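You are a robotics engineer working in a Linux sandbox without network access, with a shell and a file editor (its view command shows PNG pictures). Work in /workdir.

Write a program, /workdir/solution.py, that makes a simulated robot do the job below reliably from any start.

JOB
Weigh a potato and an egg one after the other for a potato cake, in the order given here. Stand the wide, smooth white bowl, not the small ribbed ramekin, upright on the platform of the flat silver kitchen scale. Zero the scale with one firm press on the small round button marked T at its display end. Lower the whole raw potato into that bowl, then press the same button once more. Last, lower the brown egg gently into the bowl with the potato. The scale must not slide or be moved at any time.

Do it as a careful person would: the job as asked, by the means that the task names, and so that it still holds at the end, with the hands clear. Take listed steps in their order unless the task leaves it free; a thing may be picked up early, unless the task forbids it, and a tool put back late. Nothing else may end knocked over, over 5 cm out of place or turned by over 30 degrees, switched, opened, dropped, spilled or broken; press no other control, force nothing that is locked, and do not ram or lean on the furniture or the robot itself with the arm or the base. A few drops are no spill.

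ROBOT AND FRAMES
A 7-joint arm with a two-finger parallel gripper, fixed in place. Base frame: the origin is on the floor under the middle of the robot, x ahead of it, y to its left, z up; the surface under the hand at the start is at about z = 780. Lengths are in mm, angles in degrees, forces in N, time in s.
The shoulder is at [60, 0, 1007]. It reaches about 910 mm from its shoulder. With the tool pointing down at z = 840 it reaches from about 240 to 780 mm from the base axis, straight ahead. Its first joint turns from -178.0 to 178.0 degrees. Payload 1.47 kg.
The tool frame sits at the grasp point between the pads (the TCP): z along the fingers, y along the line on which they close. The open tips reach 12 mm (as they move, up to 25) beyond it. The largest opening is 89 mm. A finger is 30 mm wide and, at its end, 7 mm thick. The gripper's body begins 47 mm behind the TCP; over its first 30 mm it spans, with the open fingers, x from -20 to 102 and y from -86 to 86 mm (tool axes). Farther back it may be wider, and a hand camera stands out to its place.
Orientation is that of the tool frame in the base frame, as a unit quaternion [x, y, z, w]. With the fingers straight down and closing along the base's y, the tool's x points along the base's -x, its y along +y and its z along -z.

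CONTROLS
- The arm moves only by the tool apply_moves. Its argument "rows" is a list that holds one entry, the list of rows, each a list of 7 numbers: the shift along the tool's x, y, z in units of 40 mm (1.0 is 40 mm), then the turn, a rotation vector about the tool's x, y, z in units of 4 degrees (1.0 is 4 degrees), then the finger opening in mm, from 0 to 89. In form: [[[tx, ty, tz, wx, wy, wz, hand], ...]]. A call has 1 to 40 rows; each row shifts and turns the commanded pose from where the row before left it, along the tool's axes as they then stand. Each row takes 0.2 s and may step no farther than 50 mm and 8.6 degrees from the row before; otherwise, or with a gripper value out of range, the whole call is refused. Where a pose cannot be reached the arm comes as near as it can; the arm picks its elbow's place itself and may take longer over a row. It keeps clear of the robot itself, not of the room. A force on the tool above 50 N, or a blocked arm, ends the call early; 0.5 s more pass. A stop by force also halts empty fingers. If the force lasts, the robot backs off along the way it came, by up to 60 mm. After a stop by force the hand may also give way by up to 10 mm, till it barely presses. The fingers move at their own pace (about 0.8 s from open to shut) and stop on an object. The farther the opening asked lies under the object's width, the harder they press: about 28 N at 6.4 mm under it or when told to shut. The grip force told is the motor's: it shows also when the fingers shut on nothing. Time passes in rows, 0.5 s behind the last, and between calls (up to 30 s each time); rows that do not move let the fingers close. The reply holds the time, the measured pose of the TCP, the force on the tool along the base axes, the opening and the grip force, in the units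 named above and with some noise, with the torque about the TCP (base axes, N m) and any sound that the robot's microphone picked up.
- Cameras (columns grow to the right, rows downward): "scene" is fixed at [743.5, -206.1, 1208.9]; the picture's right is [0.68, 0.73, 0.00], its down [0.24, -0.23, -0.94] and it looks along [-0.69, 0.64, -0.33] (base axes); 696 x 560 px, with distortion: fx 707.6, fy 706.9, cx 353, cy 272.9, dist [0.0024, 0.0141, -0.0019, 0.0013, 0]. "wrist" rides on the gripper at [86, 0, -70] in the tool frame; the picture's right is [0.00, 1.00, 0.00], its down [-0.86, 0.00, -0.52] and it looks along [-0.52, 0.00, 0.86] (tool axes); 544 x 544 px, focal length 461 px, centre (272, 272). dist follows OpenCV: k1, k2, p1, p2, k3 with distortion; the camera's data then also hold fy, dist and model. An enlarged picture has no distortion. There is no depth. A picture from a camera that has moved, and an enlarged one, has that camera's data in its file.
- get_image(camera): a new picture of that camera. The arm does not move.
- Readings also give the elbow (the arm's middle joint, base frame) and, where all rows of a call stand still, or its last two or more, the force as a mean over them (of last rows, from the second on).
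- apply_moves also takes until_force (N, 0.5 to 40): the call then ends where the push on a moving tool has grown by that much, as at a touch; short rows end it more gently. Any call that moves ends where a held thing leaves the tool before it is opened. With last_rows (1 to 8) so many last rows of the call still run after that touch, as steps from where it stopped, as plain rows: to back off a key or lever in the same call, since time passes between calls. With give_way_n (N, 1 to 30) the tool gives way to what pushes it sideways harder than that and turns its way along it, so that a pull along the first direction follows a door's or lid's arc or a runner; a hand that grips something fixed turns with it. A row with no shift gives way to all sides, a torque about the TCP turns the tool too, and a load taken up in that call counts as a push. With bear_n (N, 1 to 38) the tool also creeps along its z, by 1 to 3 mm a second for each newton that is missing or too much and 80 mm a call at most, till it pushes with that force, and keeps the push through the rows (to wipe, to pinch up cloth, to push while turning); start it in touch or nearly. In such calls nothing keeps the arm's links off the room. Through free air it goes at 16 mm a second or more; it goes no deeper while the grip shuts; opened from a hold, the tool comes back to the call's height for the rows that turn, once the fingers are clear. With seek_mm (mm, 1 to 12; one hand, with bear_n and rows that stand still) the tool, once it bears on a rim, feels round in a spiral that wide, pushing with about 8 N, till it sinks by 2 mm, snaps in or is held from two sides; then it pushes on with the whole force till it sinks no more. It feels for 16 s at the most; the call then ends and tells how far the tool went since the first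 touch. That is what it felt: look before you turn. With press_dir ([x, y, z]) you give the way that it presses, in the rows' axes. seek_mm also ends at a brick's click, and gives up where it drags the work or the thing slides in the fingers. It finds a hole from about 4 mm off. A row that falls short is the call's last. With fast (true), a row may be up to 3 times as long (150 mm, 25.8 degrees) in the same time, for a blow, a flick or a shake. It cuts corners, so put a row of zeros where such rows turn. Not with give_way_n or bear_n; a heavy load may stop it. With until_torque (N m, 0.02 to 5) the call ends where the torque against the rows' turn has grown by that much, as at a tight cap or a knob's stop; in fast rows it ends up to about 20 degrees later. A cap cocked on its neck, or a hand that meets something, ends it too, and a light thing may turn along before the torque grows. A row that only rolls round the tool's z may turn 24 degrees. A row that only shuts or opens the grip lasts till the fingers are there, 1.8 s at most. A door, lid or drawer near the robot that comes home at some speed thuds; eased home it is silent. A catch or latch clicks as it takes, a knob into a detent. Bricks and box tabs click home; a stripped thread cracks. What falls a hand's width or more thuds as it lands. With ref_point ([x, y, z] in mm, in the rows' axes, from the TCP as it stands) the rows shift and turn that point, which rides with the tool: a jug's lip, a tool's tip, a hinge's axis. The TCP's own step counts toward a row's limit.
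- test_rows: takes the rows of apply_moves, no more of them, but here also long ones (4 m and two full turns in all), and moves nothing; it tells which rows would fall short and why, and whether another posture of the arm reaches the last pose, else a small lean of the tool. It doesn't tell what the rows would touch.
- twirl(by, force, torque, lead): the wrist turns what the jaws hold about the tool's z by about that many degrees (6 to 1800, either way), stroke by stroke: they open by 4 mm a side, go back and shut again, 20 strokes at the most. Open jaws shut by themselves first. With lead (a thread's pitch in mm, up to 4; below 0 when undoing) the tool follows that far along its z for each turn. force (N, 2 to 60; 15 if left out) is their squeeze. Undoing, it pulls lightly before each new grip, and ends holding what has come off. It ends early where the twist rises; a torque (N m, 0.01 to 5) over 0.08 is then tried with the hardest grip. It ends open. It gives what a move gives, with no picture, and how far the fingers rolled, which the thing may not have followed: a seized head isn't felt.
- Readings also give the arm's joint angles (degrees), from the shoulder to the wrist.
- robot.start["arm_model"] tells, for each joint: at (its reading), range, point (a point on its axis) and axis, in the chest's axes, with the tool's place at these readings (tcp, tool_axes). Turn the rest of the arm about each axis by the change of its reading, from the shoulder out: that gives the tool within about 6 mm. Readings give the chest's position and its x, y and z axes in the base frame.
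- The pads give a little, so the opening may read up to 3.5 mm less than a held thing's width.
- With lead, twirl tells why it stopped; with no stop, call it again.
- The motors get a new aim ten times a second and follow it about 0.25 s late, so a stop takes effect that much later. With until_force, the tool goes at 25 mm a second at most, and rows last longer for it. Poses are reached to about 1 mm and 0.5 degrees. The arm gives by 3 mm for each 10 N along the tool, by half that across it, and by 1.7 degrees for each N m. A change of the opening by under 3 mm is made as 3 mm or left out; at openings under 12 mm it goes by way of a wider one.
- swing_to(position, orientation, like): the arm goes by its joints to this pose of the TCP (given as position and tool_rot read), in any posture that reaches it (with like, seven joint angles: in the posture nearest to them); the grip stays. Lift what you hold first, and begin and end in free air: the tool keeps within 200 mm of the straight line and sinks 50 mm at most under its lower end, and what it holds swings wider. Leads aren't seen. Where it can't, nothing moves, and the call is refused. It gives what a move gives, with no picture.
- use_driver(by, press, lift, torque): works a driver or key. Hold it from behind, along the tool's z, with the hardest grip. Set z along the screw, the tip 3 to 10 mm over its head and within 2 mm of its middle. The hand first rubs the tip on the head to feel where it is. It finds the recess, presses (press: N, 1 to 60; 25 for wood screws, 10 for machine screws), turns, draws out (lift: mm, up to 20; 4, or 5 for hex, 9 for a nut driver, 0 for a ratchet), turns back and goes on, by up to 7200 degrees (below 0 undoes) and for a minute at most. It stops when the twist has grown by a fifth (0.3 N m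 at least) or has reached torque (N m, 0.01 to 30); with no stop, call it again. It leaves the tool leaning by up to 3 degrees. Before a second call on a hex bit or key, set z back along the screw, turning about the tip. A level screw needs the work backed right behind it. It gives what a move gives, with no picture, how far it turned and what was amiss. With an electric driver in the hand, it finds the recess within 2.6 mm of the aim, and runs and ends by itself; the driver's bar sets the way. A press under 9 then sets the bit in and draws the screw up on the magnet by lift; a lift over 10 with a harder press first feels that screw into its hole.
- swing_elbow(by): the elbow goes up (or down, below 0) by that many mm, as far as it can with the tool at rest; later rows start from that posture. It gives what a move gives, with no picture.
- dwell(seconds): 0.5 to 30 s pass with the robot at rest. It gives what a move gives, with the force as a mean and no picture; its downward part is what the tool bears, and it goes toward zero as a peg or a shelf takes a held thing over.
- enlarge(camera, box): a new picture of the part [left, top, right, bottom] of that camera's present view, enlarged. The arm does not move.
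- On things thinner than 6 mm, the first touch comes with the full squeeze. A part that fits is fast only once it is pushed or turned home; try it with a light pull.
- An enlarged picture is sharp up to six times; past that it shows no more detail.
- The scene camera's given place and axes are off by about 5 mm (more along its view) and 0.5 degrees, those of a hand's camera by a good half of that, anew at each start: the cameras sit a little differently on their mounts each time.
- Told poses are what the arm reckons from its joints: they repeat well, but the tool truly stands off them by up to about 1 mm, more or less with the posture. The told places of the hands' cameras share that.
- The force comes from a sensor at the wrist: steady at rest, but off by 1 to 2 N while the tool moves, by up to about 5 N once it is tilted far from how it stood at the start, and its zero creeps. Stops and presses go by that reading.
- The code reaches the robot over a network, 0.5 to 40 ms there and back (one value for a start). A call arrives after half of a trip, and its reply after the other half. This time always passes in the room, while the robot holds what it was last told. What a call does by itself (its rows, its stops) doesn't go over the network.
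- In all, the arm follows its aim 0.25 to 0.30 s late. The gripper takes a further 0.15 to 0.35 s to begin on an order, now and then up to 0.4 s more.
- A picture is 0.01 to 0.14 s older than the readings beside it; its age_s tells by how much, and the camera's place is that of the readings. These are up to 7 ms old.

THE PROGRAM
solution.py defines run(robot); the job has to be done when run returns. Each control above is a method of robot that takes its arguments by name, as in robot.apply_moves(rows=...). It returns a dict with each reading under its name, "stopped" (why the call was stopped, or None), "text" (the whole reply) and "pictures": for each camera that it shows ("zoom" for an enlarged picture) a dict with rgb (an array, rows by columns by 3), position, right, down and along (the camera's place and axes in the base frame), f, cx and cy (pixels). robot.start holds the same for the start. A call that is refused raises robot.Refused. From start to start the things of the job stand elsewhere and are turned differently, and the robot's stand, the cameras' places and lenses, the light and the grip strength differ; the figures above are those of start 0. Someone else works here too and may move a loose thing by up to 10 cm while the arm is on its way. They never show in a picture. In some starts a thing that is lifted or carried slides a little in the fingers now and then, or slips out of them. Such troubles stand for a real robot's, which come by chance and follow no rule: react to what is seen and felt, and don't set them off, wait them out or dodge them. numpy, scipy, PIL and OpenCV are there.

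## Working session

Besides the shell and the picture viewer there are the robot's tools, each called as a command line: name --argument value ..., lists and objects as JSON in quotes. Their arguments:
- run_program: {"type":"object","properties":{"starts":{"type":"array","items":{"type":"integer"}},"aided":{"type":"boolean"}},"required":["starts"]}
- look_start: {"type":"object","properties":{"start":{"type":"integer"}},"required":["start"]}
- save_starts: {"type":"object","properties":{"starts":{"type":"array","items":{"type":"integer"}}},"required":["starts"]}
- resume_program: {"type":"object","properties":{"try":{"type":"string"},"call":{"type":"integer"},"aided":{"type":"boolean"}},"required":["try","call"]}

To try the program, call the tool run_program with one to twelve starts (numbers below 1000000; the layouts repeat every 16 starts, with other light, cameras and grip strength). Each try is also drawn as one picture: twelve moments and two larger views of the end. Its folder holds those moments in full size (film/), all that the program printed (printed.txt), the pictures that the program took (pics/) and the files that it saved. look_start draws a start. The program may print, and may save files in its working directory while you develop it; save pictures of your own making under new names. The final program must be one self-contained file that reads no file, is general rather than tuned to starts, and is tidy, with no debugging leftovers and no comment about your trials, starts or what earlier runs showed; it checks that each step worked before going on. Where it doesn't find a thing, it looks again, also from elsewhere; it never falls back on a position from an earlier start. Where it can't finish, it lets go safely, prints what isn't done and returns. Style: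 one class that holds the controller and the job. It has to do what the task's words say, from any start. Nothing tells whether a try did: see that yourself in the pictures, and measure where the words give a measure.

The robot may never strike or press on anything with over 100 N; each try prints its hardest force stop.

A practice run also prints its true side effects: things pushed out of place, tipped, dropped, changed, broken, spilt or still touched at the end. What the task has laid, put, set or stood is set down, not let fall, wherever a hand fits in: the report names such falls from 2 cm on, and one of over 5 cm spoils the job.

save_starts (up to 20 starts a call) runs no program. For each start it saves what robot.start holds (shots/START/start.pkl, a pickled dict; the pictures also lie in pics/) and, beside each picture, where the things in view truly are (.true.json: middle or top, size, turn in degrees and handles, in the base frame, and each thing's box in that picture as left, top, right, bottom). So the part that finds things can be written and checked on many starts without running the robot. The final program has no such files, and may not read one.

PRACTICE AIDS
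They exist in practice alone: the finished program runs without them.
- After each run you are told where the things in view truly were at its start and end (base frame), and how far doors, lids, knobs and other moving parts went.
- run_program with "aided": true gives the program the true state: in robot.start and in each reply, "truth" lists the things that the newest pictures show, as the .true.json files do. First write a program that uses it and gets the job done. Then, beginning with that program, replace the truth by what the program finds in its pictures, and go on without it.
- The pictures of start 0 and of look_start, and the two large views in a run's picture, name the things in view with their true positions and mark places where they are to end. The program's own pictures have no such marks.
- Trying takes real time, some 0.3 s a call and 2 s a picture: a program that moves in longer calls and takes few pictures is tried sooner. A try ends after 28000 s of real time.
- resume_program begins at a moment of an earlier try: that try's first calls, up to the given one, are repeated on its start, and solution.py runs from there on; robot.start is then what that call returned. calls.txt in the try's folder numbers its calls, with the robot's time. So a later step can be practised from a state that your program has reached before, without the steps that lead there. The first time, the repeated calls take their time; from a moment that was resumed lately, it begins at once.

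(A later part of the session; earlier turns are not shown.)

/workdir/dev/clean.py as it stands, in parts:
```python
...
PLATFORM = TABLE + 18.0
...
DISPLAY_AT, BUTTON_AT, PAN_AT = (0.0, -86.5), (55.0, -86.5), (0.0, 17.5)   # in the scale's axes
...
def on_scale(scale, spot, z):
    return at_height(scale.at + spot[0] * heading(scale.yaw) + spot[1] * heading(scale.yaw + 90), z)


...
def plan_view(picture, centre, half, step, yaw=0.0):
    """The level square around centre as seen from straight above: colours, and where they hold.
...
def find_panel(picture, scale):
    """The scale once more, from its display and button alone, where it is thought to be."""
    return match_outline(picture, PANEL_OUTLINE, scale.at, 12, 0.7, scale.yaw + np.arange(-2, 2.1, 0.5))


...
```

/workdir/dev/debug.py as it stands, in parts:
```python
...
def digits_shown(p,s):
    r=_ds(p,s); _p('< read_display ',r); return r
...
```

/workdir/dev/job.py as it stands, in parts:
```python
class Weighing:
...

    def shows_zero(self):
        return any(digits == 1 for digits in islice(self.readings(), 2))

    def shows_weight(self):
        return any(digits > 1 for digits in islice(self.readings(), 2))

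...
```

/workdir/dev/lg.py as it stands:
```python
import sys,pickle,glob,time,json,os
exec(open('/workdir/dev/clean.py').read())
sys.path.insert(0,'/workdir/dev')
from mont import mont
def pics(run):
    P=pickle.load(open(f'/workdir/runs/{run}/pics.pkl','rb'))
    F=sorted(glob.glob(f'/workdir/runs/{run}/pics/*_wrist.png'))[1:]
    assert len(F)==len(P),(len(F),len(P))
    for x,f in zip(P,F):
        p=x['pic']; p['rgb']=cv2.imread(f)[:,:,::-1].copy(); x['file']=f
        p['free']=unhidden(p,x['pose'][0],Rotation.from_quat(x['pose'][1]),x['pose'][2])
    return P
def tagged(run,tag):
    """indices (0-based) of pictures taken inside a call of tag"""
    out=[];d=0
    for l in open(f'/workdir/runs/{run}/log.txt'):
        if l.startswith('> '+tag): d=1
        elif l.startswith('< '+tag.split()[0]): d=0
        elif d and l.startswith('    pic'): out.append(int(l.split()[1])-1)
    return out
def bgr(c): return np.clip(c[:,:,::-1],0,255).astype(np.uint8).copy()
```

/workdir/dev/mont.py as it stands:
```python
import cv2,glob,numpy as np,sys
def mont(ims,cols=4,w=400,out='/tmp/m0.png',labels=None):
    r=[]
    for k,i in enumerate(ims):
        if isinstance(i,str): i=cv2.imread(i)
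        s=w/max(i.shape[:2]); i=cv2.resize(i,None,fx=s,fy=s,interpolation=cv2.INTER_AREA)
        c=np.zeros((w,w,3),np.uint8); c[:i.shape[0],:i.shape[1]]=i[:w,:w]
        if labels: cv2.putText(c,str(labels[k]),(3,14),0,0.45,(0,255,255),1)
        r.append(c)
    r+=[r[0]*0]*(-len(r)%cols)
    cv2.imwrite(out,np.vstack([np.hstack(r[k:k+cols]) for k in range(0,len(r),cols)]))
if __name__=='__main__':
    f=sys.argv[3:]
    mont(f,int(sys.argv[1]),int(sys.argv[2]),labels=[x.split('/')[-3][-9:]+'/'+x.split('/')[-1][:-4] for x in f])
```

run_program --starts '[100,101,102,103,104,105,106,107,108,109,110,111]' --aided true

```text
start 100: the program ran to its end; ended at 402 s after 281 calls; force stops 0; side effects: none; picture: runs/011_start100/film.png
truly, at the start (base frame, mm): serving dish middle [528.0, 201.0, 814.0], turned -160.0 degrees; kitchen scale pan top [178.0, 542.0, 798.0], turned -53.0 degrees; kitchen scale tare button middle [128.0, 436.0, 799.0], slid to -0.0 (shut 0.0, open 2.0); potato middle [54.0, 632.0, 806.0], turned -137.0 degrees; egg middle [488.0, 463.0, 813.0], turned -53.0 degrees; kitchen scale middle [164.0, 532.0, 789.0], turned -53.0 degrees
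truly, at the end (base frame, mm): serving dish middle [184.0, 547.0, 832.0], turned -161.0 degrees; kitchen scale tare button middle [128.0, 436.0, 799.0], slid to -0.0 (shut 0.0, open 2.0); potato middle [176.0, 549.0, 833.0], turned -101.0 degrees; egg middle [227.0, 536.0, 856.0], turned -41.0 degrees; kitchen scale middle [164.0, 532.0, 789.0], turned -53.0 degrees; teaspoon middle [226.0, 721.0, 787.0], turned -33.0 degrees
truly, parts that move: kitchen scale tare button slides from 0 (shut) to 2 (open) mm: -0 at the start, -0 to -0 on the way, -0 at the end; salt spout flap turns from 0 (shut) to 55 (open) degrees: -0 at the start, -0 to -0 on the way, -0 at the end
Done: the potato and the egg are weighed and lie in the bowl on the scale.

start 101: the program ran to its end; ended at 373 s after 273 calls; force stops 0; side effects: none; picture: runs/011_start101/film.png
truly, at the start (base frame, mm): serving dish middle [513.0, 177.0, 814.0], turned 77.0 degrees; kitchen scale pan top [251.0, 559.0, 798.0], turned -42.0 degrees; kitchen scale tare button middle [223.0, 445.0, 799.0], slid to -0.0 (shut 0.0, open 2.0); potato middle [105.0, 646.0, 806.0], turned -158.0 degrees; egg middle [452.0, 498.0, 813.0], turned -53.0 degrees; kitchen scale middle [239.0, 546.0, 789.0], turned -42.0 degrees
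truly, at the end (base frame, mm): serving dish middle [254.0, 564.0, 832.0], turned 77.0 degrees; kitchen scale tare button middle [223.0, 445.0, 799.0], slid to -0.0 (shut 0.0, open 2.0); potato middle [244.0, 566.0, 833.0], turned -103.0 degrees; egg middle [296.0, 557.0, 853.0], turned -34.0 degrees; kitchen scale middle [239.0, 546.0, 789.0], turned -42.0 degrees; ramekin middle [438.0, 509.0, 803.0], turned -45.0 degrees; teaspoon middle [191.0, 757.0, 787.0], turned -33.0 degrees
truly, parts that move: kitchen scale tare button slides from 0 (shut) to 2 (open) mm: -0 at the start, -0 to -0 on the way, -0 at the end; salt spout flap turns from 0 (shut) to 55 (open) degrees: -0 at the start, -0 to -0 on the way, -0 at the end
Done: the potato and the egg are weighed and lie in the bowl on the scale.

start 102: the program ran to its end; ended at 402 s after 284 calls; force stops 0; side effects: none; picture: runs/011_start102/film.png
truly, at the start (base frame, mm): serving dish middle [496.0, 185.0, 814.0], turned -63.0 degrees; kitchen scale pan top [239.0, 451.0, 798.0], turned -45.0 degrees; kitchen scale tare button middle [204.0, 339.0, 799.0], slid to -0.0 (shut 0.0, open 2.0); potato middle [112.0, 596.0, 806.0], turned -158.0 degrees; egg middle [452.0, 427.0, 813.0], turned -53.0 degrees; kitchen scale middle [226.0, 438.0, 789.0], turned -45.0 degrees; measuring jug middle [622.0, 362.0, 833.0], turned -20.0 degrees; ramekin middle [438.0, 439.0, 803.0], turned -45.0 degrees; tub lid middle [743.0, 398.0, 832.0], turned -59.0 degrees; small glass bowl middle [744.0, 293.0, 801.0], turned -45.0 degrees; salt canister middle [745.0, 508.0, 848.0], turned 2.0 degrees; butter wrapper middle [806.0, 226.0, 811.0], its own corners [[784.0, 232.0, 810.0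], [801.0, 203.0, 811.0], [829.0, 219.0, 811.0], [812.0, 249.0, 810.0]], 100% lying open; small glass bowl middle [806.0, 228.0, 801.0], turned -45.0 degrees; butter piece middle [808.0, 225.0, 798.0]
truly, at the end (base frame, mm): serving dish middle [241.0, 459.0, 832.0], turned -64.0 degrees; kitchen scale tare button middle [204.0, 339.0, 799.0], slid to -0.0 (shut 0.0, open 2.0); potato middle [233.0, 462.0, 833.0], turned -108.0 degrees; egg middle [279.0, 439.0, 855.0], turned -57.0 degrees; kitchen scale middle [226.0, 438.0, 789.0], turned -45.0 degrees; ramekin middle [438.0, 439.0, 803.0], turned -45.0 degrees; teaspoon middle [191.0, 686.0, 787.0], turned -33.0 degrees
truly, parts that move: kitchen scale tare button slides from 0 (shut) to 2 (open) mm: -0 at the start, -0 to -0 on the way, -0 at the end
Done: the potato and the egg are weighed and lie in the bowl on the scale.

start 103: the program ran to its end; ended at 398 s after 269 calls; force stops 0; side effects: none; picture: runs/011_start103/film.png
truly, at the start (base frame, mm): serving dish middle [545.0, 239.0, 814.0], turned -140.0 degrees; kitchen scale pan top [253.0, 470.0, 798.0], turned -27.0 degrees; kitchen scale tare button middle [254.0, 352.0, 799.0], slid to -0.0 (shut 0.0, open 2.0); potato middle [67.0, 549.0, 806.0], turned 173.0 degrees; egg middle [523.0, 498.0, 813.0], turned -53.0 degrees; kitchen scale middle [244.0, 454.0, 789.0], turned -27.0 degrees
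truly, at the end (base frame, mm): serving dish middle [253.0, 479.0, 832.0], turned -141.0 degrees; kitchen scale tare button middle [254.0, 352.0, 799.0], slid to -0.0 (shut 0.0, open 2.0); potato middle [244.0, 482.0, 833.0], turned -107.0 degrees; egg middle [295.0, 469.0, 854.0], turned -28.0 degrees; kitchen scale middle [244.0, 454.0, 789.0], turned -27.0 degrees; ramekin middle [510.0, 510.0, 803.0], turned -46.0 degrees
truly, parts that move: kitchen scale tare button slides from 0 (shut) to 2 (open) mm: -0 at the start, -0 to -0 on the way, -0 at the end
Done: the potato and the egg are weighed and lie in the bowl on the scale.

start 104: the program ran to its end; ended at 379 s after 275 calls; force stops 0; side effects: none; picture: runs/011_start104/film.png
truly, at the start (base frame, mm): serving dish middle [481.0, 240.0, 814.0], turned -125.0 degrees; kitchen scale pan top [243.0, 495.0, 798.0], turned -37.0 degrees; kitchen scale tare button middle [224.0, 378.0, 799.0], slid to -0.0 (shut 0.0, open 2.0); potato middle [27.0, 604.0, 806.0], turned 56.0 degrees; egg middle [487.0, 463.0, 813.0], turned -53.0 degrees; kitchen scale middle [232.0, 480.0, 789.0], turned -37.0 degrees; ramekin middle [474.0, 474.0, 803.0], turned -45.0 degrees; measuring jug middle [657.0, 398.0, 833.0], turned -20.0 degrees
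truly, at the end (base frame, mm): serving dish middle [246.0, 500.0, 832.0], turned -126.0 degrees; kitchen scale tare button middle [224.0, 378.0, 799.0], slid to -0.0 (shut 0.0, open 2.0); potato middle [239.0, 501.0, 833.0], turned 76.0 degrees; egg middle [288.0, 488.0, 854.0], turned -37.0 degrees; kitchen scale middle [232.0, 480.0, 789.0], turned -37.0 degrees; ramekin middle [474.0, 475.0, 803.0], turned -45.0 degrees; teaspoon middle [226.0, 721.0, 787.0], turned -33.0 degrees
truly, parts that move: kitchen scale tare button slides from 0 (shut) to 2 (open) mm: -0 at the start, -0 to -0 on the way, -0 at the end; salt spout flap turns from 0 (shut) to 55 (open) degrees: -0 at the start, -0 to -0 on the way, -0 at the end
Done: the potato and the egg are weighed and lie in the bowl on the scale.

start 105: the program ran to its end; ended at 354 s after 248 calls; force stops 0; side effects: none; picture: runs/011_start105/film.png
truly, at the start (base frame, mm): serving dish middle [422.0, 333.0, 814.0], turned -42.0 degrees; kitchen scale pan top [274.0, 487.0, 798.0], turned -45.0 degrees; kitchen scale tare button middle [240.0, 374.0, 799.0], slid to -0.0 (shut 0.0, open 2.0); potato middle [70.0, 499.0, 806.0], turned 127.0 degrees; egg middle [487.0, 463.0, 813.0], turned -53.0 degrees; kitchen scale middle [261.0, 474.0, 789.0], turned -45.0 degrees
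truly, at the end (base frame, mm): serving dish middle [278.0, 492.0, 832.0], turned -41.0 degrees; kitchen scale tare button middle [240.0, 374.0, 799.0], slid to -0.0 (shut 0.0, open 2.0); potato middle [269.0, 495.0, 833.0], turned -108.0 degrees; egg middle [320.0, 483.0, 855.0], turned -38.0 degrees; kitchen scale middle [261.0, 474.0, 789.0], turned -45.0 degrees; ramekin middle [474.0, 474.0, 803.0], turned -45.0 degrees; teaspoon middle [226.0, 721.0, 787.0], turned -33.0 degrees
truly, parts that move: kitchen scale tare button slides from 0 (shut) to 2 (open) mm: -0 at the start, -0 to -0 on the way, -0 at the end
Done: the potato and the egg are weighed and lie in the bowl on the scale.

start 106: the program ran to its end; ended at 426 s after 282 calls; force stops 0; side effects: none; picture: runs/011_start106/film.png
truly, at the start (base frame, mm): serving dish middle [485.0, 144.0, 814.0], turned 13.0 degrees; kitchen scale pan top [243.0, 358.0, 798.0], turned -16.0 degrees; kitchen scale tare button middle [267.0, 243.0, 799.0], slid to -0.0 (shut 0.0, open 2.0); potato middle [138.0, 559.0, 806.0], turned -11.0 degrees; egg middle [488.0, 392.0, 813.0], turned -53.0 degrees; kitchen scale middle [238.0, 341.0, 789.0], turned -16.0 degrees; ramekin middle [474.0, 403.0, 803.0], turned -45.0 degrees; measuring jug middle [657.0, 327.0, 833.0], turned -20.0 degrees; glass pot lid middle [607.0, 584.0, 809.0], turned -45.0 degrees; teaspoon middle [226.0, 651.0, 787.0], turned -33.0 degrees
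truly, at the end (base frame, mm): serving dish middle [240.0, 364.0, 832.0], turned 14.0 degrees; kitchen scale tare button middle [267.0, 243.0, 799.0], slid to -0.0 (shut 0.0, open 2.0); potato middle [232.0, 367.0, 833.0], turned 70.0 degrees; egg middle [277.0, 343.0, 853.0], turned -48.0 degrees; kitchen scale middle [238.0, 341.0, 789.0], turned -16.0 degrees; ramekin middle [474.0, 403.0, 803.0], turned -45.0 degrees
truly, parts that move: kitchen scale tare button slides from 0 (shut) to 2 (open) mm: -0 at the start, -0 to -0 on the way, -0 at the end
Done: the potato and the egg are weighed and lie in the bowl on the scale.

start 107: the program ran to its end; ended at 406 s after 257 calls; force stops 0; side effects: none; picture: runs/011_start107/film.png
truly, at the start (base frame, mm): serving dish middle [510.0, 76.0, 814.0], turned -73.0 degrees; kitchen scale pan top [310.0, 451.0, 798.0], turned -45.0 degrees; kitchen scale tare button middle [275.0, 339.0, 799.0], slid to -0.0 (shut 0.0, open 2.0); potato middle [126.0, 515.0, 806.0], turned -44.0 degrees; egg middle [523.0, 427.0, 813.0], turned -53.0 degrees; kitchen scale middle [297.0, 439.0, 789.0], turned -45.0 degrees
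truly, at the end (base frame, mm): serving dish middle [312.0, 456.0, 832.0], turned -72.0 degrees; kitchen scale tare button middle [275.0, 339.0, 799.0], slid to -0.0 (shut 0.0, open 2.0); potato middle [305.0, 459.0, 833.0], turned 68.0 degrees; egg middle [350.0, 435.0, 853.0], turned -43.0 degrees; kitchen scale middle [297.0, 439.0, 789.0], turned -45.0 degrees; ramekin middle [511.0, 440.0, 803.0], turned -47.0 degrees; teaspoon middle [261.0, 686.0, 787.0], turned -33.0 degrees
truly, parts that move: kitchen scale tare button slides from 0 (shut) to 2 (open) mm: -0 at the start, -0 to -0 on the way, -0 at the end; salt spout flap turns from 0 (shut) to 55 (open) degrees: -0 at the start, -0 to -0 on the way, -0 at the end
Done: the potato and the egg are weighed and lie in the bowl on the scale.

start 108: the program ran to its end; ended at 312 s after 204 calls; force stops 0; side effects: none; picture: runs/011_start108/film.png
truly, at the start (base frame, mm): serving dish middle [501.0, 229.0, 814.0], turned 138.0 degrees; kitchen scale pan top [239.0, 522.0, 798.0], turned -45.0 degrees; kitchen scale tare button middle [204.0, 409.0, 799.0], slid to -0.0 (shut 0.0, open 2.0); potato middle [61.0, 651.0, 806.0], turned 21.0 degrees; egg middle [452.0, 498.0, 813.0], turned -53.0 degrees; kitchen scale middle [226.0, 509.0, 789.0], turned -45.0 degrees
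truly, at the end (base frame, mm): serving dish middle [242.0, 528.0, 832.0], turned 141.0 degrees; kitchen scale tare button middle [204.0, 409.0, 799.0], slid to -0.0 (shut 0.0, open 2.0); potato middle [235.0, 530.0, 833.0], turned 79.0 degrees; egg middle [284.0, 518.0, 854.0], turned -36.0 degrees; kitchen scale middle [226.0, 509.0, 789.0], turned -45.0 degrees; ramekin middle [438.0, 509.0, 803.0], turned -45.0 degrees; teaspoon middle [191.0, 757.0, 787.0], turned -33.0 degrees
truly, parts that move: kitchen scale tare button slides from 0 (shut) to 2 (open) mm: -0 at the start, -0 to -0 on the way, -0 at the end
Done: the potato and the egg are weighed and lie in the bowl on the scale.

start 109: the program ran to its end; ended at 357 s after 253 calls; force stops 0; side effects: none; picture: runs/011_start109/film.png
truly, at the start (base frame, mm): serving dish middle [534.0, 187.0, 814.0], turned -165.0 degrees; kitchen scale pan top [274.0, 486.0, 798.0], turned -45.0 degrees; kitchen scale tare button middle [240.0, 374.0, 799.0], slid to -0.0 (shut 0.0, open 2.0); potato middle [40.0, 553.0, 806.0], turned -143.0 degrees; egg middle [488.0, 463.0, 813.0], turned -53.0 degrees; kitchen scale middle [262.0, 474.0, 789.0], turned -45.0 degrees; ramekin middle [474.0, 474.0, 803.0], turned -45.0 degrees
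truly, at the end (base frame, mm): serving dish middle [278.0, 492.0, 832.0], turned -166.0 degrees; kitchen scale tare button middle [240.0, 374.0, 799.0], slid to -0.0 (shut 0.0, open 2.0); potato middle [272.0, 495.0, 833.0], turned -109.0 degrees; egg middle [316.0, 470.0, 857.0], turned -54.0 degrees; kitchen scale middle [262.0, 474.0, 789.0], turned -45.0 degrees; ramekin middle [474.0, 474.0, 803.0], turned -45.0 degrees; teaspoon middle [226.0, 721.0, 787.0], turned -33.0 degrees
truly, parts that move: kitchen scale tare button slides from 0 (shut) to 2 (open) mm: -0 at the start, -0 to -0 on the way, -0 at the end
Done: the potato and the egg are weighed and lie in the bowl on the scale.

start 110: the program ran to its end; ended at 388 s after 257 calls; force stops 0; side effects: none; picture: runs/011_start110/film.png
truly, at the start (base frame, mm): serving dish middle [413.0, 221.0, 814.0], turned 176.0 degrees; kitchen scale pan top [180.0, 427.0, 798.0], turned -5.0 degrees; kitchen scale tare button middle [226.0, 319.0, 799.0], slid to -0.0 (shut 0.0, open 2.0); potato middle [70.0, 646.0, 806.0], turned -54.0 degrees; egg middle [452.0, 427.0, 813.0], turned -53.0 degrees; kitchen scale middle [179.0, 409.0, 789.0], turned -5.0 degrees; teaspoon middle [191.0, 686.0, 787.0], turned -33.0 degrees
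truly, at the end (base frame, mm): serving dish middle [181.0, 434.0, 832.0], turned 175.0 degrees; kitchen scale pan top [180.0, 427.0, 798.0], turned -5.0 degrees; kitchen scale tare button middle [226.0, 319.0, 799.0], slid to -0.0 (shut 0.0, open 2.0); potato middle [170.0, 437.0, 834.0], turned 80.0 degrees; egg middle [217.0, 412.0, 850.0], turned -43.0 degrees; kitchen scale middle [179.0, 409.0, 789.0], turned -5.0 degrees; ramekin middle [439.0, 438.0, 803.0], turned -45.0 degrees; teaspoon middle [191.0, 686.0, 787.0], turned -33.0 degrees
truly, parts that move: kitchen scale tare button slides from 0 (shut) to 2 (open) mm: -0 at the start, -0 to -0 on the way, -0 at the end
Done: the potato and the egg are weighed and lie in the bowl on the scale.

start 111: the program ran to its end; ended at 344 s after 247 calls; force stops 0; side effects: none; picture: runs/011_start111/film.png
truly, at the start (base frame, mm): serving dish middle [631.0, 173.0, 814.0], turned 135.0 degrees; kitchen scale pan top [315.0, 468.0, 798.0], turned -53.0 degrees; kitchen scale tare button middle [264.0, 362.0, 799.0], slid to -0.0 (shut 0.0, open 2.0); potato middle [184.0, 564.0, 806.0], turned 32.0 degrees; egg middle [523.0, 427.0, 813.0], turned -53.0 degrees; kitchen scale middle [300.0, 458.0, 789.0], turned -53.0 degrees; ramekin middle [509.0, 439.0, 803.0], turned -45.0 degrees; measuring jug middle [692.0, 362.0, 833.0], turned -20.0 degrees
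truly, at the end (base frame, mm): serving dish middle [316.0, 472.0, 832.0], turned 134.0 degrees; kitchen scale tare button middle [264.0, 362.0, 799.0], slid to -0.0 (shut 0.0, open 2.0); potato middle [309.0, 475.0, 833.0], turned 68.0 degrees; egg middle [353.0, 451.0, 854.0], turned -51.0 degrees; kitchen scale middle [300.0, 458.0, 789.0], turned -53.0 degrees; ramekin middle [509.0, 439.0, 803.0], turned -45.0 degrees; teaspoon middle [261.0, 686.0, 787.0], turned -33.0 degrees
truly, parts that move: kitchen scale tare button slides from 0 (shut) to 2 (open) mm: -0 at the start, -0 to -0 on the way, -0 at the end
Done: the potato and the egg are weighed and lie in the bowl on the scale.
```

```bash
cd /workdir; python3 dev/sum.py 011
```

```text
011_start100 |bowl take:3.32 set:T dNone d3 <click> PRESS dNone d1 |potato take:1.63 set:T d3 <click> PRESS dNone d1 |egg take:0.66 set:T miss dNone d2
      j1 -15 127 j2 -46 40 j3 -68 50 j7 146  grip 12.0/27 | 67.2/10 | 41.2/9 |
011_start101 |bowl take:3.51 set:T dNone d3 <click> PRESS d1 |potato take:1.90 set:T d3 <click> PRESS d1 |egg take:0.81 set:T miss d2
      j1 19 97 j2 -32 44 j3 -21 44 j7 142  grip 11.9/28 | 66.0/16 | 41.2/11 |
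011_start102 |bowl take:3.50 set:T dNone d3 <click> PRESS d1 |potato take:1.60 set:T d3 <click> PRESS d1 |egg take:0.63 set:T d2
      j1 22 94 j2 -34 34 j3 -23 50 j7 146  grip 11.5/28 | 65.9/15 | 41.3/13 |
011_start103 |bowl take:3.50 set:T d3 <click> PRESS d1 |potato take:1.52 set:T d3 <click> PRESS d1 |egg take:0.63 set:T d3
      j1 14 115 j2 -35 51 j3 -52 39 j7 155  grip 11.9/27 | 66.1/21 | 41.6/10 |
011_start104 |bowl take:3.41 set:T dNone d3 <click> PRESS d1 |potato take:1.66 set:T d3 <click> PRESS d1 |egg take:0.65 set:T d2
      j1 24 91 j2 -41 40 j3 -24 37 j7 146  grip 12.4/27 | 66.0/13 | 41.2/13 |
011_start105 |bowl take:3.29 set:T dNone d3 <click> PRESS d1 |potato take:1.76 set:T d2 <click> PRESS d1 |egg take:0.68 set:T d2
      j1 24 99 j2 -40 40 j3 -12 37 j7 150  grip 12.4/26 | 66.0/15 | 41.2/14 |
011_start106 |bowl GONE take:None |bowl take:3.35 set:T dNone d3 <click> PRESS d1 |potato take:1.60 set:T d3 <click> PRESS d1 |egg take:0.85 set:T d2
      j1 10 96 j2 -53 30 j3 -17 36 j7 148  grip 12.8/24 | 66.0/14 | 41.1/11 |
011_start107 |bowl take:3.19 set:T d2 <click> PRESS d1 |potato take:1.57 set:T d3 <click> PRESS d1 |egg take:0.58 set:T d2
      j1 -14 95 j2 -35 40 j3 -16 59 j7 148  grip 11.5/21 | 66.1/14 | 41.6/10 |
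011_start108 |bowl take:3.65 set:T d2 <click> PRESS d1 |potato take:1.76 set:T d3 <click> PRESS d1 |egg take:0.80 set:T d2
      j1 26 92 j2 -34 46 j3 -18 36 j7 143  grip 11.6/27 | 66.0/12 | 41.2/11 |
011_start109 |bowl take:3.63 set:T dNone d3 <click> PRESS d1 |potato take:2.03 set:T d3 <click> PRESS d1 |egg take:0.97 set:T d2
      j1 19 89 j2 -39 40 j3 -17 40 j7 144  grip 11.2/28 4.3/26 | 65.9/17 | 41.0/13 |
011_start110 |bowl take:3.29 set:T d3 <click> PRESS d1 |potato take:1.44 set:T d3 <click> PRESS d1 |egg take:0.36 set:T d2
      j1 27 94 j2 -42 44 j3 -12 42 j7 147  grip 12.8/28 | 66.0/9 | 41.6/10 |
011_start111 |bowl take:3.36 set:T dNone d3 <click> PRESS d1 |potato take:1.64 set:T d3 <click> PRESS d1 |egg take:0.65 set:T d2
      j1 0 84 j2 -39 40 j3 -18 38 j7 144  grip 12.9/28 | 66.0/16 | 41.5/13 |
```

```bash
cd /workdir; cat > /tmp/d1.py <<'E'
exec(open('/workdir/dev/lg.py').read())
ims=[]; allw=[]
for d in sorted(glob.glob('/workdir/runs/011_*')):
    run=d.split('/')[-1]
    P=pics(run)
    for i in tagged(run,'shows_zero')+tagged(run,'shows_weight'):
        x=P[i]; sc=x['things'].get('scale')
        pan=find_panel(x['pic'],sc)
        n=digits_shown(x["pic"],pan)
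        c,v=plan_view(x['pic'],on_scale(pan,DISPLAY_AT,PLATFORM),40,0.33,pan.yaw)
        im=bgr(c)[::-1][65:175].copy()
        cv2.putText(im,f'{run[-3:]} {i} {pan.score:.2f} {n}',(2,12),0,0.45,(0,0,255),1)
        if n is None or run[-3:] in('103','100','107'): ims.append(im)
        allw.append(round(pan.score,2))
print(sorted(allw)[:10])
while len(ims)%5: ims.append(ims[0]*0)
cv2.imwrite('/tmp/m0.png',np.vstack([np.hstack(ims[i:i+5]) for i in range(0,len(ims),5)]))
E
python3 /tmp/d1.py
```

```text
[0.45, 0.51, 0.58, 0.58, 0.58, 0.59, 0.59, 0.64, 0.66, 0.77]
```

View /tmp/m0.png

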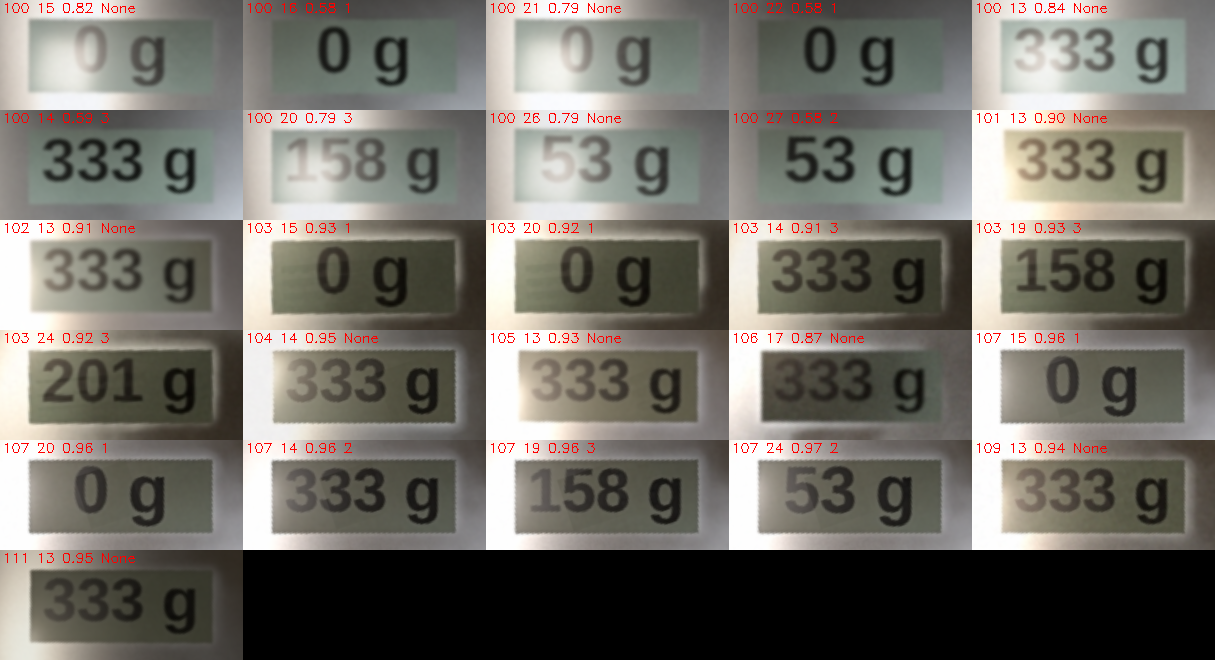

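```bash
cd /workdir; grep -v '^    pic\|^> ' runs/011_start103/log.txt | sed 's/ j \[[^]]*\]//; s/ T \[[^]]*\]//' | cut -c1-140 | awk '/take  0.63/{p=1} p' | grep -v 'apply_m 1 ' | tail -62
```

```text
    #210 333s apply_m 6 [512.3, 507.6, 923.1] F [0.6, 0.3, 0.0] o 41.6 10.9 
      TRUE egg [523.0, 497.0, 912.0] -54.0 39
    #211 336s apply_m 17 [288.6, 469.3, 923.9] F [0.8, 0.2, -0.3] o 41.6 10.1 
      TRUE egg [297.0, 467.0, 907.0] -30.0 63
    #212 338s dwell  [289.0, 469.6, 923.9] F [0.66, 0.31, -0.3] o 41.6 10.6 j  
    #213 339s apply_m 6 [288.3, 470.3, 889.5] F [0.2, 0.2, -0.2] o 41.6 10.6 
      TRUE egg [297.0, 468.0, 873.0] -29.0 62
    #214 341s dwell  [288.5, 470.3, 889.9] F [0.44, 0.19, -0.29] o 41.6 10.5 j  
      TRUE egg [297.0, 468.0, 874.0] -29.0 62
    #215 345s apply_m 33 [288.6, 469.8, 876.1] F [0.5, 0.2, -0.4] o 41.6 11.0 STOP stopped in row 18: the force on the tool changed by as mu
      TRUE egg [297.0, 468.0, 860.0] -28.0 60
    #216 346s dwell  [288.7, 469.8, 876.4] F [-0.08, 0.49, -0.06] o 41.6 10.7 j  
    #218 348s dwell  [288.7, 469.7, 876.2] F [0.05, 0.37, 0.12] o 41.6 10.6 j  
    #220 349s dwell  [288.7, 469.7, 876.2] F [0.51, 0.16, -0.27] o 41.6 11.4 j  
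      TRUE egg [297.0, 468.0, 859.0] -28.0 60
    #222 351s dwell  [288.0, 470.2, 875.2] F [-0.06, 0.59, 0.12] o 41.6 11.1 j  
    #224 353s dwell  [288.0, 470.1, 875.2] F [-0.38, 0.64, 0.1] o 41.6 10.8 j  
      TRUE egg [296.0, 468.0, 859.0] -28.0 60
    #226 355s dwell  [287.4, 470.7, 874.9] F [0.57, 0.2, -0.31] o 41.6 11.3 j  
      TRUE egg [296.0, 469.0, 859.0] -28.0 60
    #228 356s dwell  [287.4, 470.7, 874.9] F [0.58, 0.21, -0.3] o 41.6 11.1 j  
      TRUE egg [296.0, 469.0, 858.0] -28.0 60
    #230 358s dwell  [287.6, 470.7, 873.7] F [0.59, 0.24, -0.26] o 41.6 10.5 j  
    #232 360s dwell  [287.6, 470.7, 873.7] F [0.6, 0.25, -0.27] o 41.6 10.5 j  
      TRUE egg [296.0, 469.0, 856.0] -28.0 60
    #234 362s dwell  [287.1, 470.7, 872.6] F [0.64, 0.31, -0.26] o 41.6 10.7 j  
      TRUE egg [296.0, 469.0, 857.0] -28.0 60
    #236 363s dwell  [287.2, 470.6, 872.6] F [0.61, 0.28, -0.25] o 41.6 10.8 j  
      TRUE egg [295.0, 469.0, 855.0] -28.0 60
    #238 365s dwell  [287.3, 471.0, 871.3] F [-0.4, 0.25, 0.07] o 41.6 11.1 j  
      TRUE egg [296.0, 469.0, 855.0] -28.0 60
    #240 367s dwell  [287.3, 471.0, 871.3] F [-0.73, 0.41, -0.01] o 41.6 10.9 j  
    #242 369s dwell  [287.3, 471.0, 871.2] F [0.08, 0.33, 0.1] o 41.6 11.1 j  
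      TRUE egg [295.0, 469.0, 855.0] -28.0 60
    #244 370s dwell  [287.3, 471.0, 871.1] F [0.37, 0.28, -0.13] o 41.6 10.5 j  
      TRUE egg [295.0, 469.0, 854.0] -28.0 60
    #246 372s dwell  [286.9, 471.1, 870.4] F [-0.1, 0.63, 0.49] o 41.6 10.9 j  
    #248 374s dwell  [286.9, 471.1, 870.4] F [0.35, 0.26, 0.32] o 41.6 10.9 j  
    #250 376s dwell  [286.9, 471.3, 870.3] F [1.9, -1.57, 2.65] o 41.6 10.6 j  
    #252 378s dwell  [286.9, 471.3, 870.2] F [1.33, -0.84, 2.83] o 41.6 11.1 j  
      TRUE egg [295.0, 469.0, 854.0] -28.0 59
    #254 379s dwell  [286.9, 471.3, 870.1] F [0.95, -0.41, 2.81] o 41.6 11.1 j  
< set_down  True  cpu 0.1
    #256 382s dwell  [286.9, 470.6, 869.2] F [0.52, 0.3, 0.22] o 48.3 0.1 j  
    #257 384s apply_m 8 [303.1, 465.8, 906.5] F [0.3, 0.2, 0.1] o 48.3 0.0 
    #258 385s apply_m 2 [302.4, 466.2, 934.8] F [0.6, 0.1, -0.2] o 48.3 0.1 
< let_go  None  cpu 0.0
< move_food  True  cpu 4.9
    #259 386s apply_m 4 [268.9, 399.3, 1080.0] F [0.7, -0.2, 0.1] o 88.5 0.1 
    #260 389s swing_t  [228.9, 417.1, 1079.4] F [0.3, 0.2, 0.3] o 88.5 0.0 
    #262 390s dwell  [240.8, 444.1, 1090.6] F [0.31, 0.19, 0.1] o 88.5 0.0 j  
< detect bowl {at=[253.0, 480.8, 865.0] yaw=0.00 score=0.89} err [-0.0, 1.8] dz 33 dyaw -39.0 cpu 0.0
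< locate  ({at=[253.0, 480.8, 865.0] yaw=0.00 score=0.89}, <pic>) err [-0.0, 1.8] dz 33 dyaw -39.0 cpu 0.0
< detect egg {at=[293.8, 469.2, 852.0] yaw=165.93 length=53.60 width=41.03 score=0.56} err [-1.2, 0.2] dz -2 dyaw 13.9 cpu 0.6
    #265 395s swing_t  [273.7, 396.5, 1080.0] F [0.4, 0.3, 0.3] o 88.5 0.2 
    #266 396s apply_m 3 [252.0, 355.5, 953.5] F [0.6, 0.2, 0.0] o 88.5 0.0 
    #267 397s dwell  [251.9, 355.6, 953.5] F [0.49, 0.24, 0.41] o 88.5 0.2 j  
< read_display  3
< shows_weight  True  cpu 0.1
< weighed  True  cpu 0.7
    #269 398s apply_m 2 [251.8, 356.0, 1013.4] F [0.4, 0.1, 0.4] o 88.5 0.1 
END ((bowl, {at=[253.0, 480.8, 865.0] yaw=0.00 score=0.89}), (scale, {at=[244.2, 454.4, 798.0] yaw=332.50 score=0.92}), (ramekin, {at=[507.4
```

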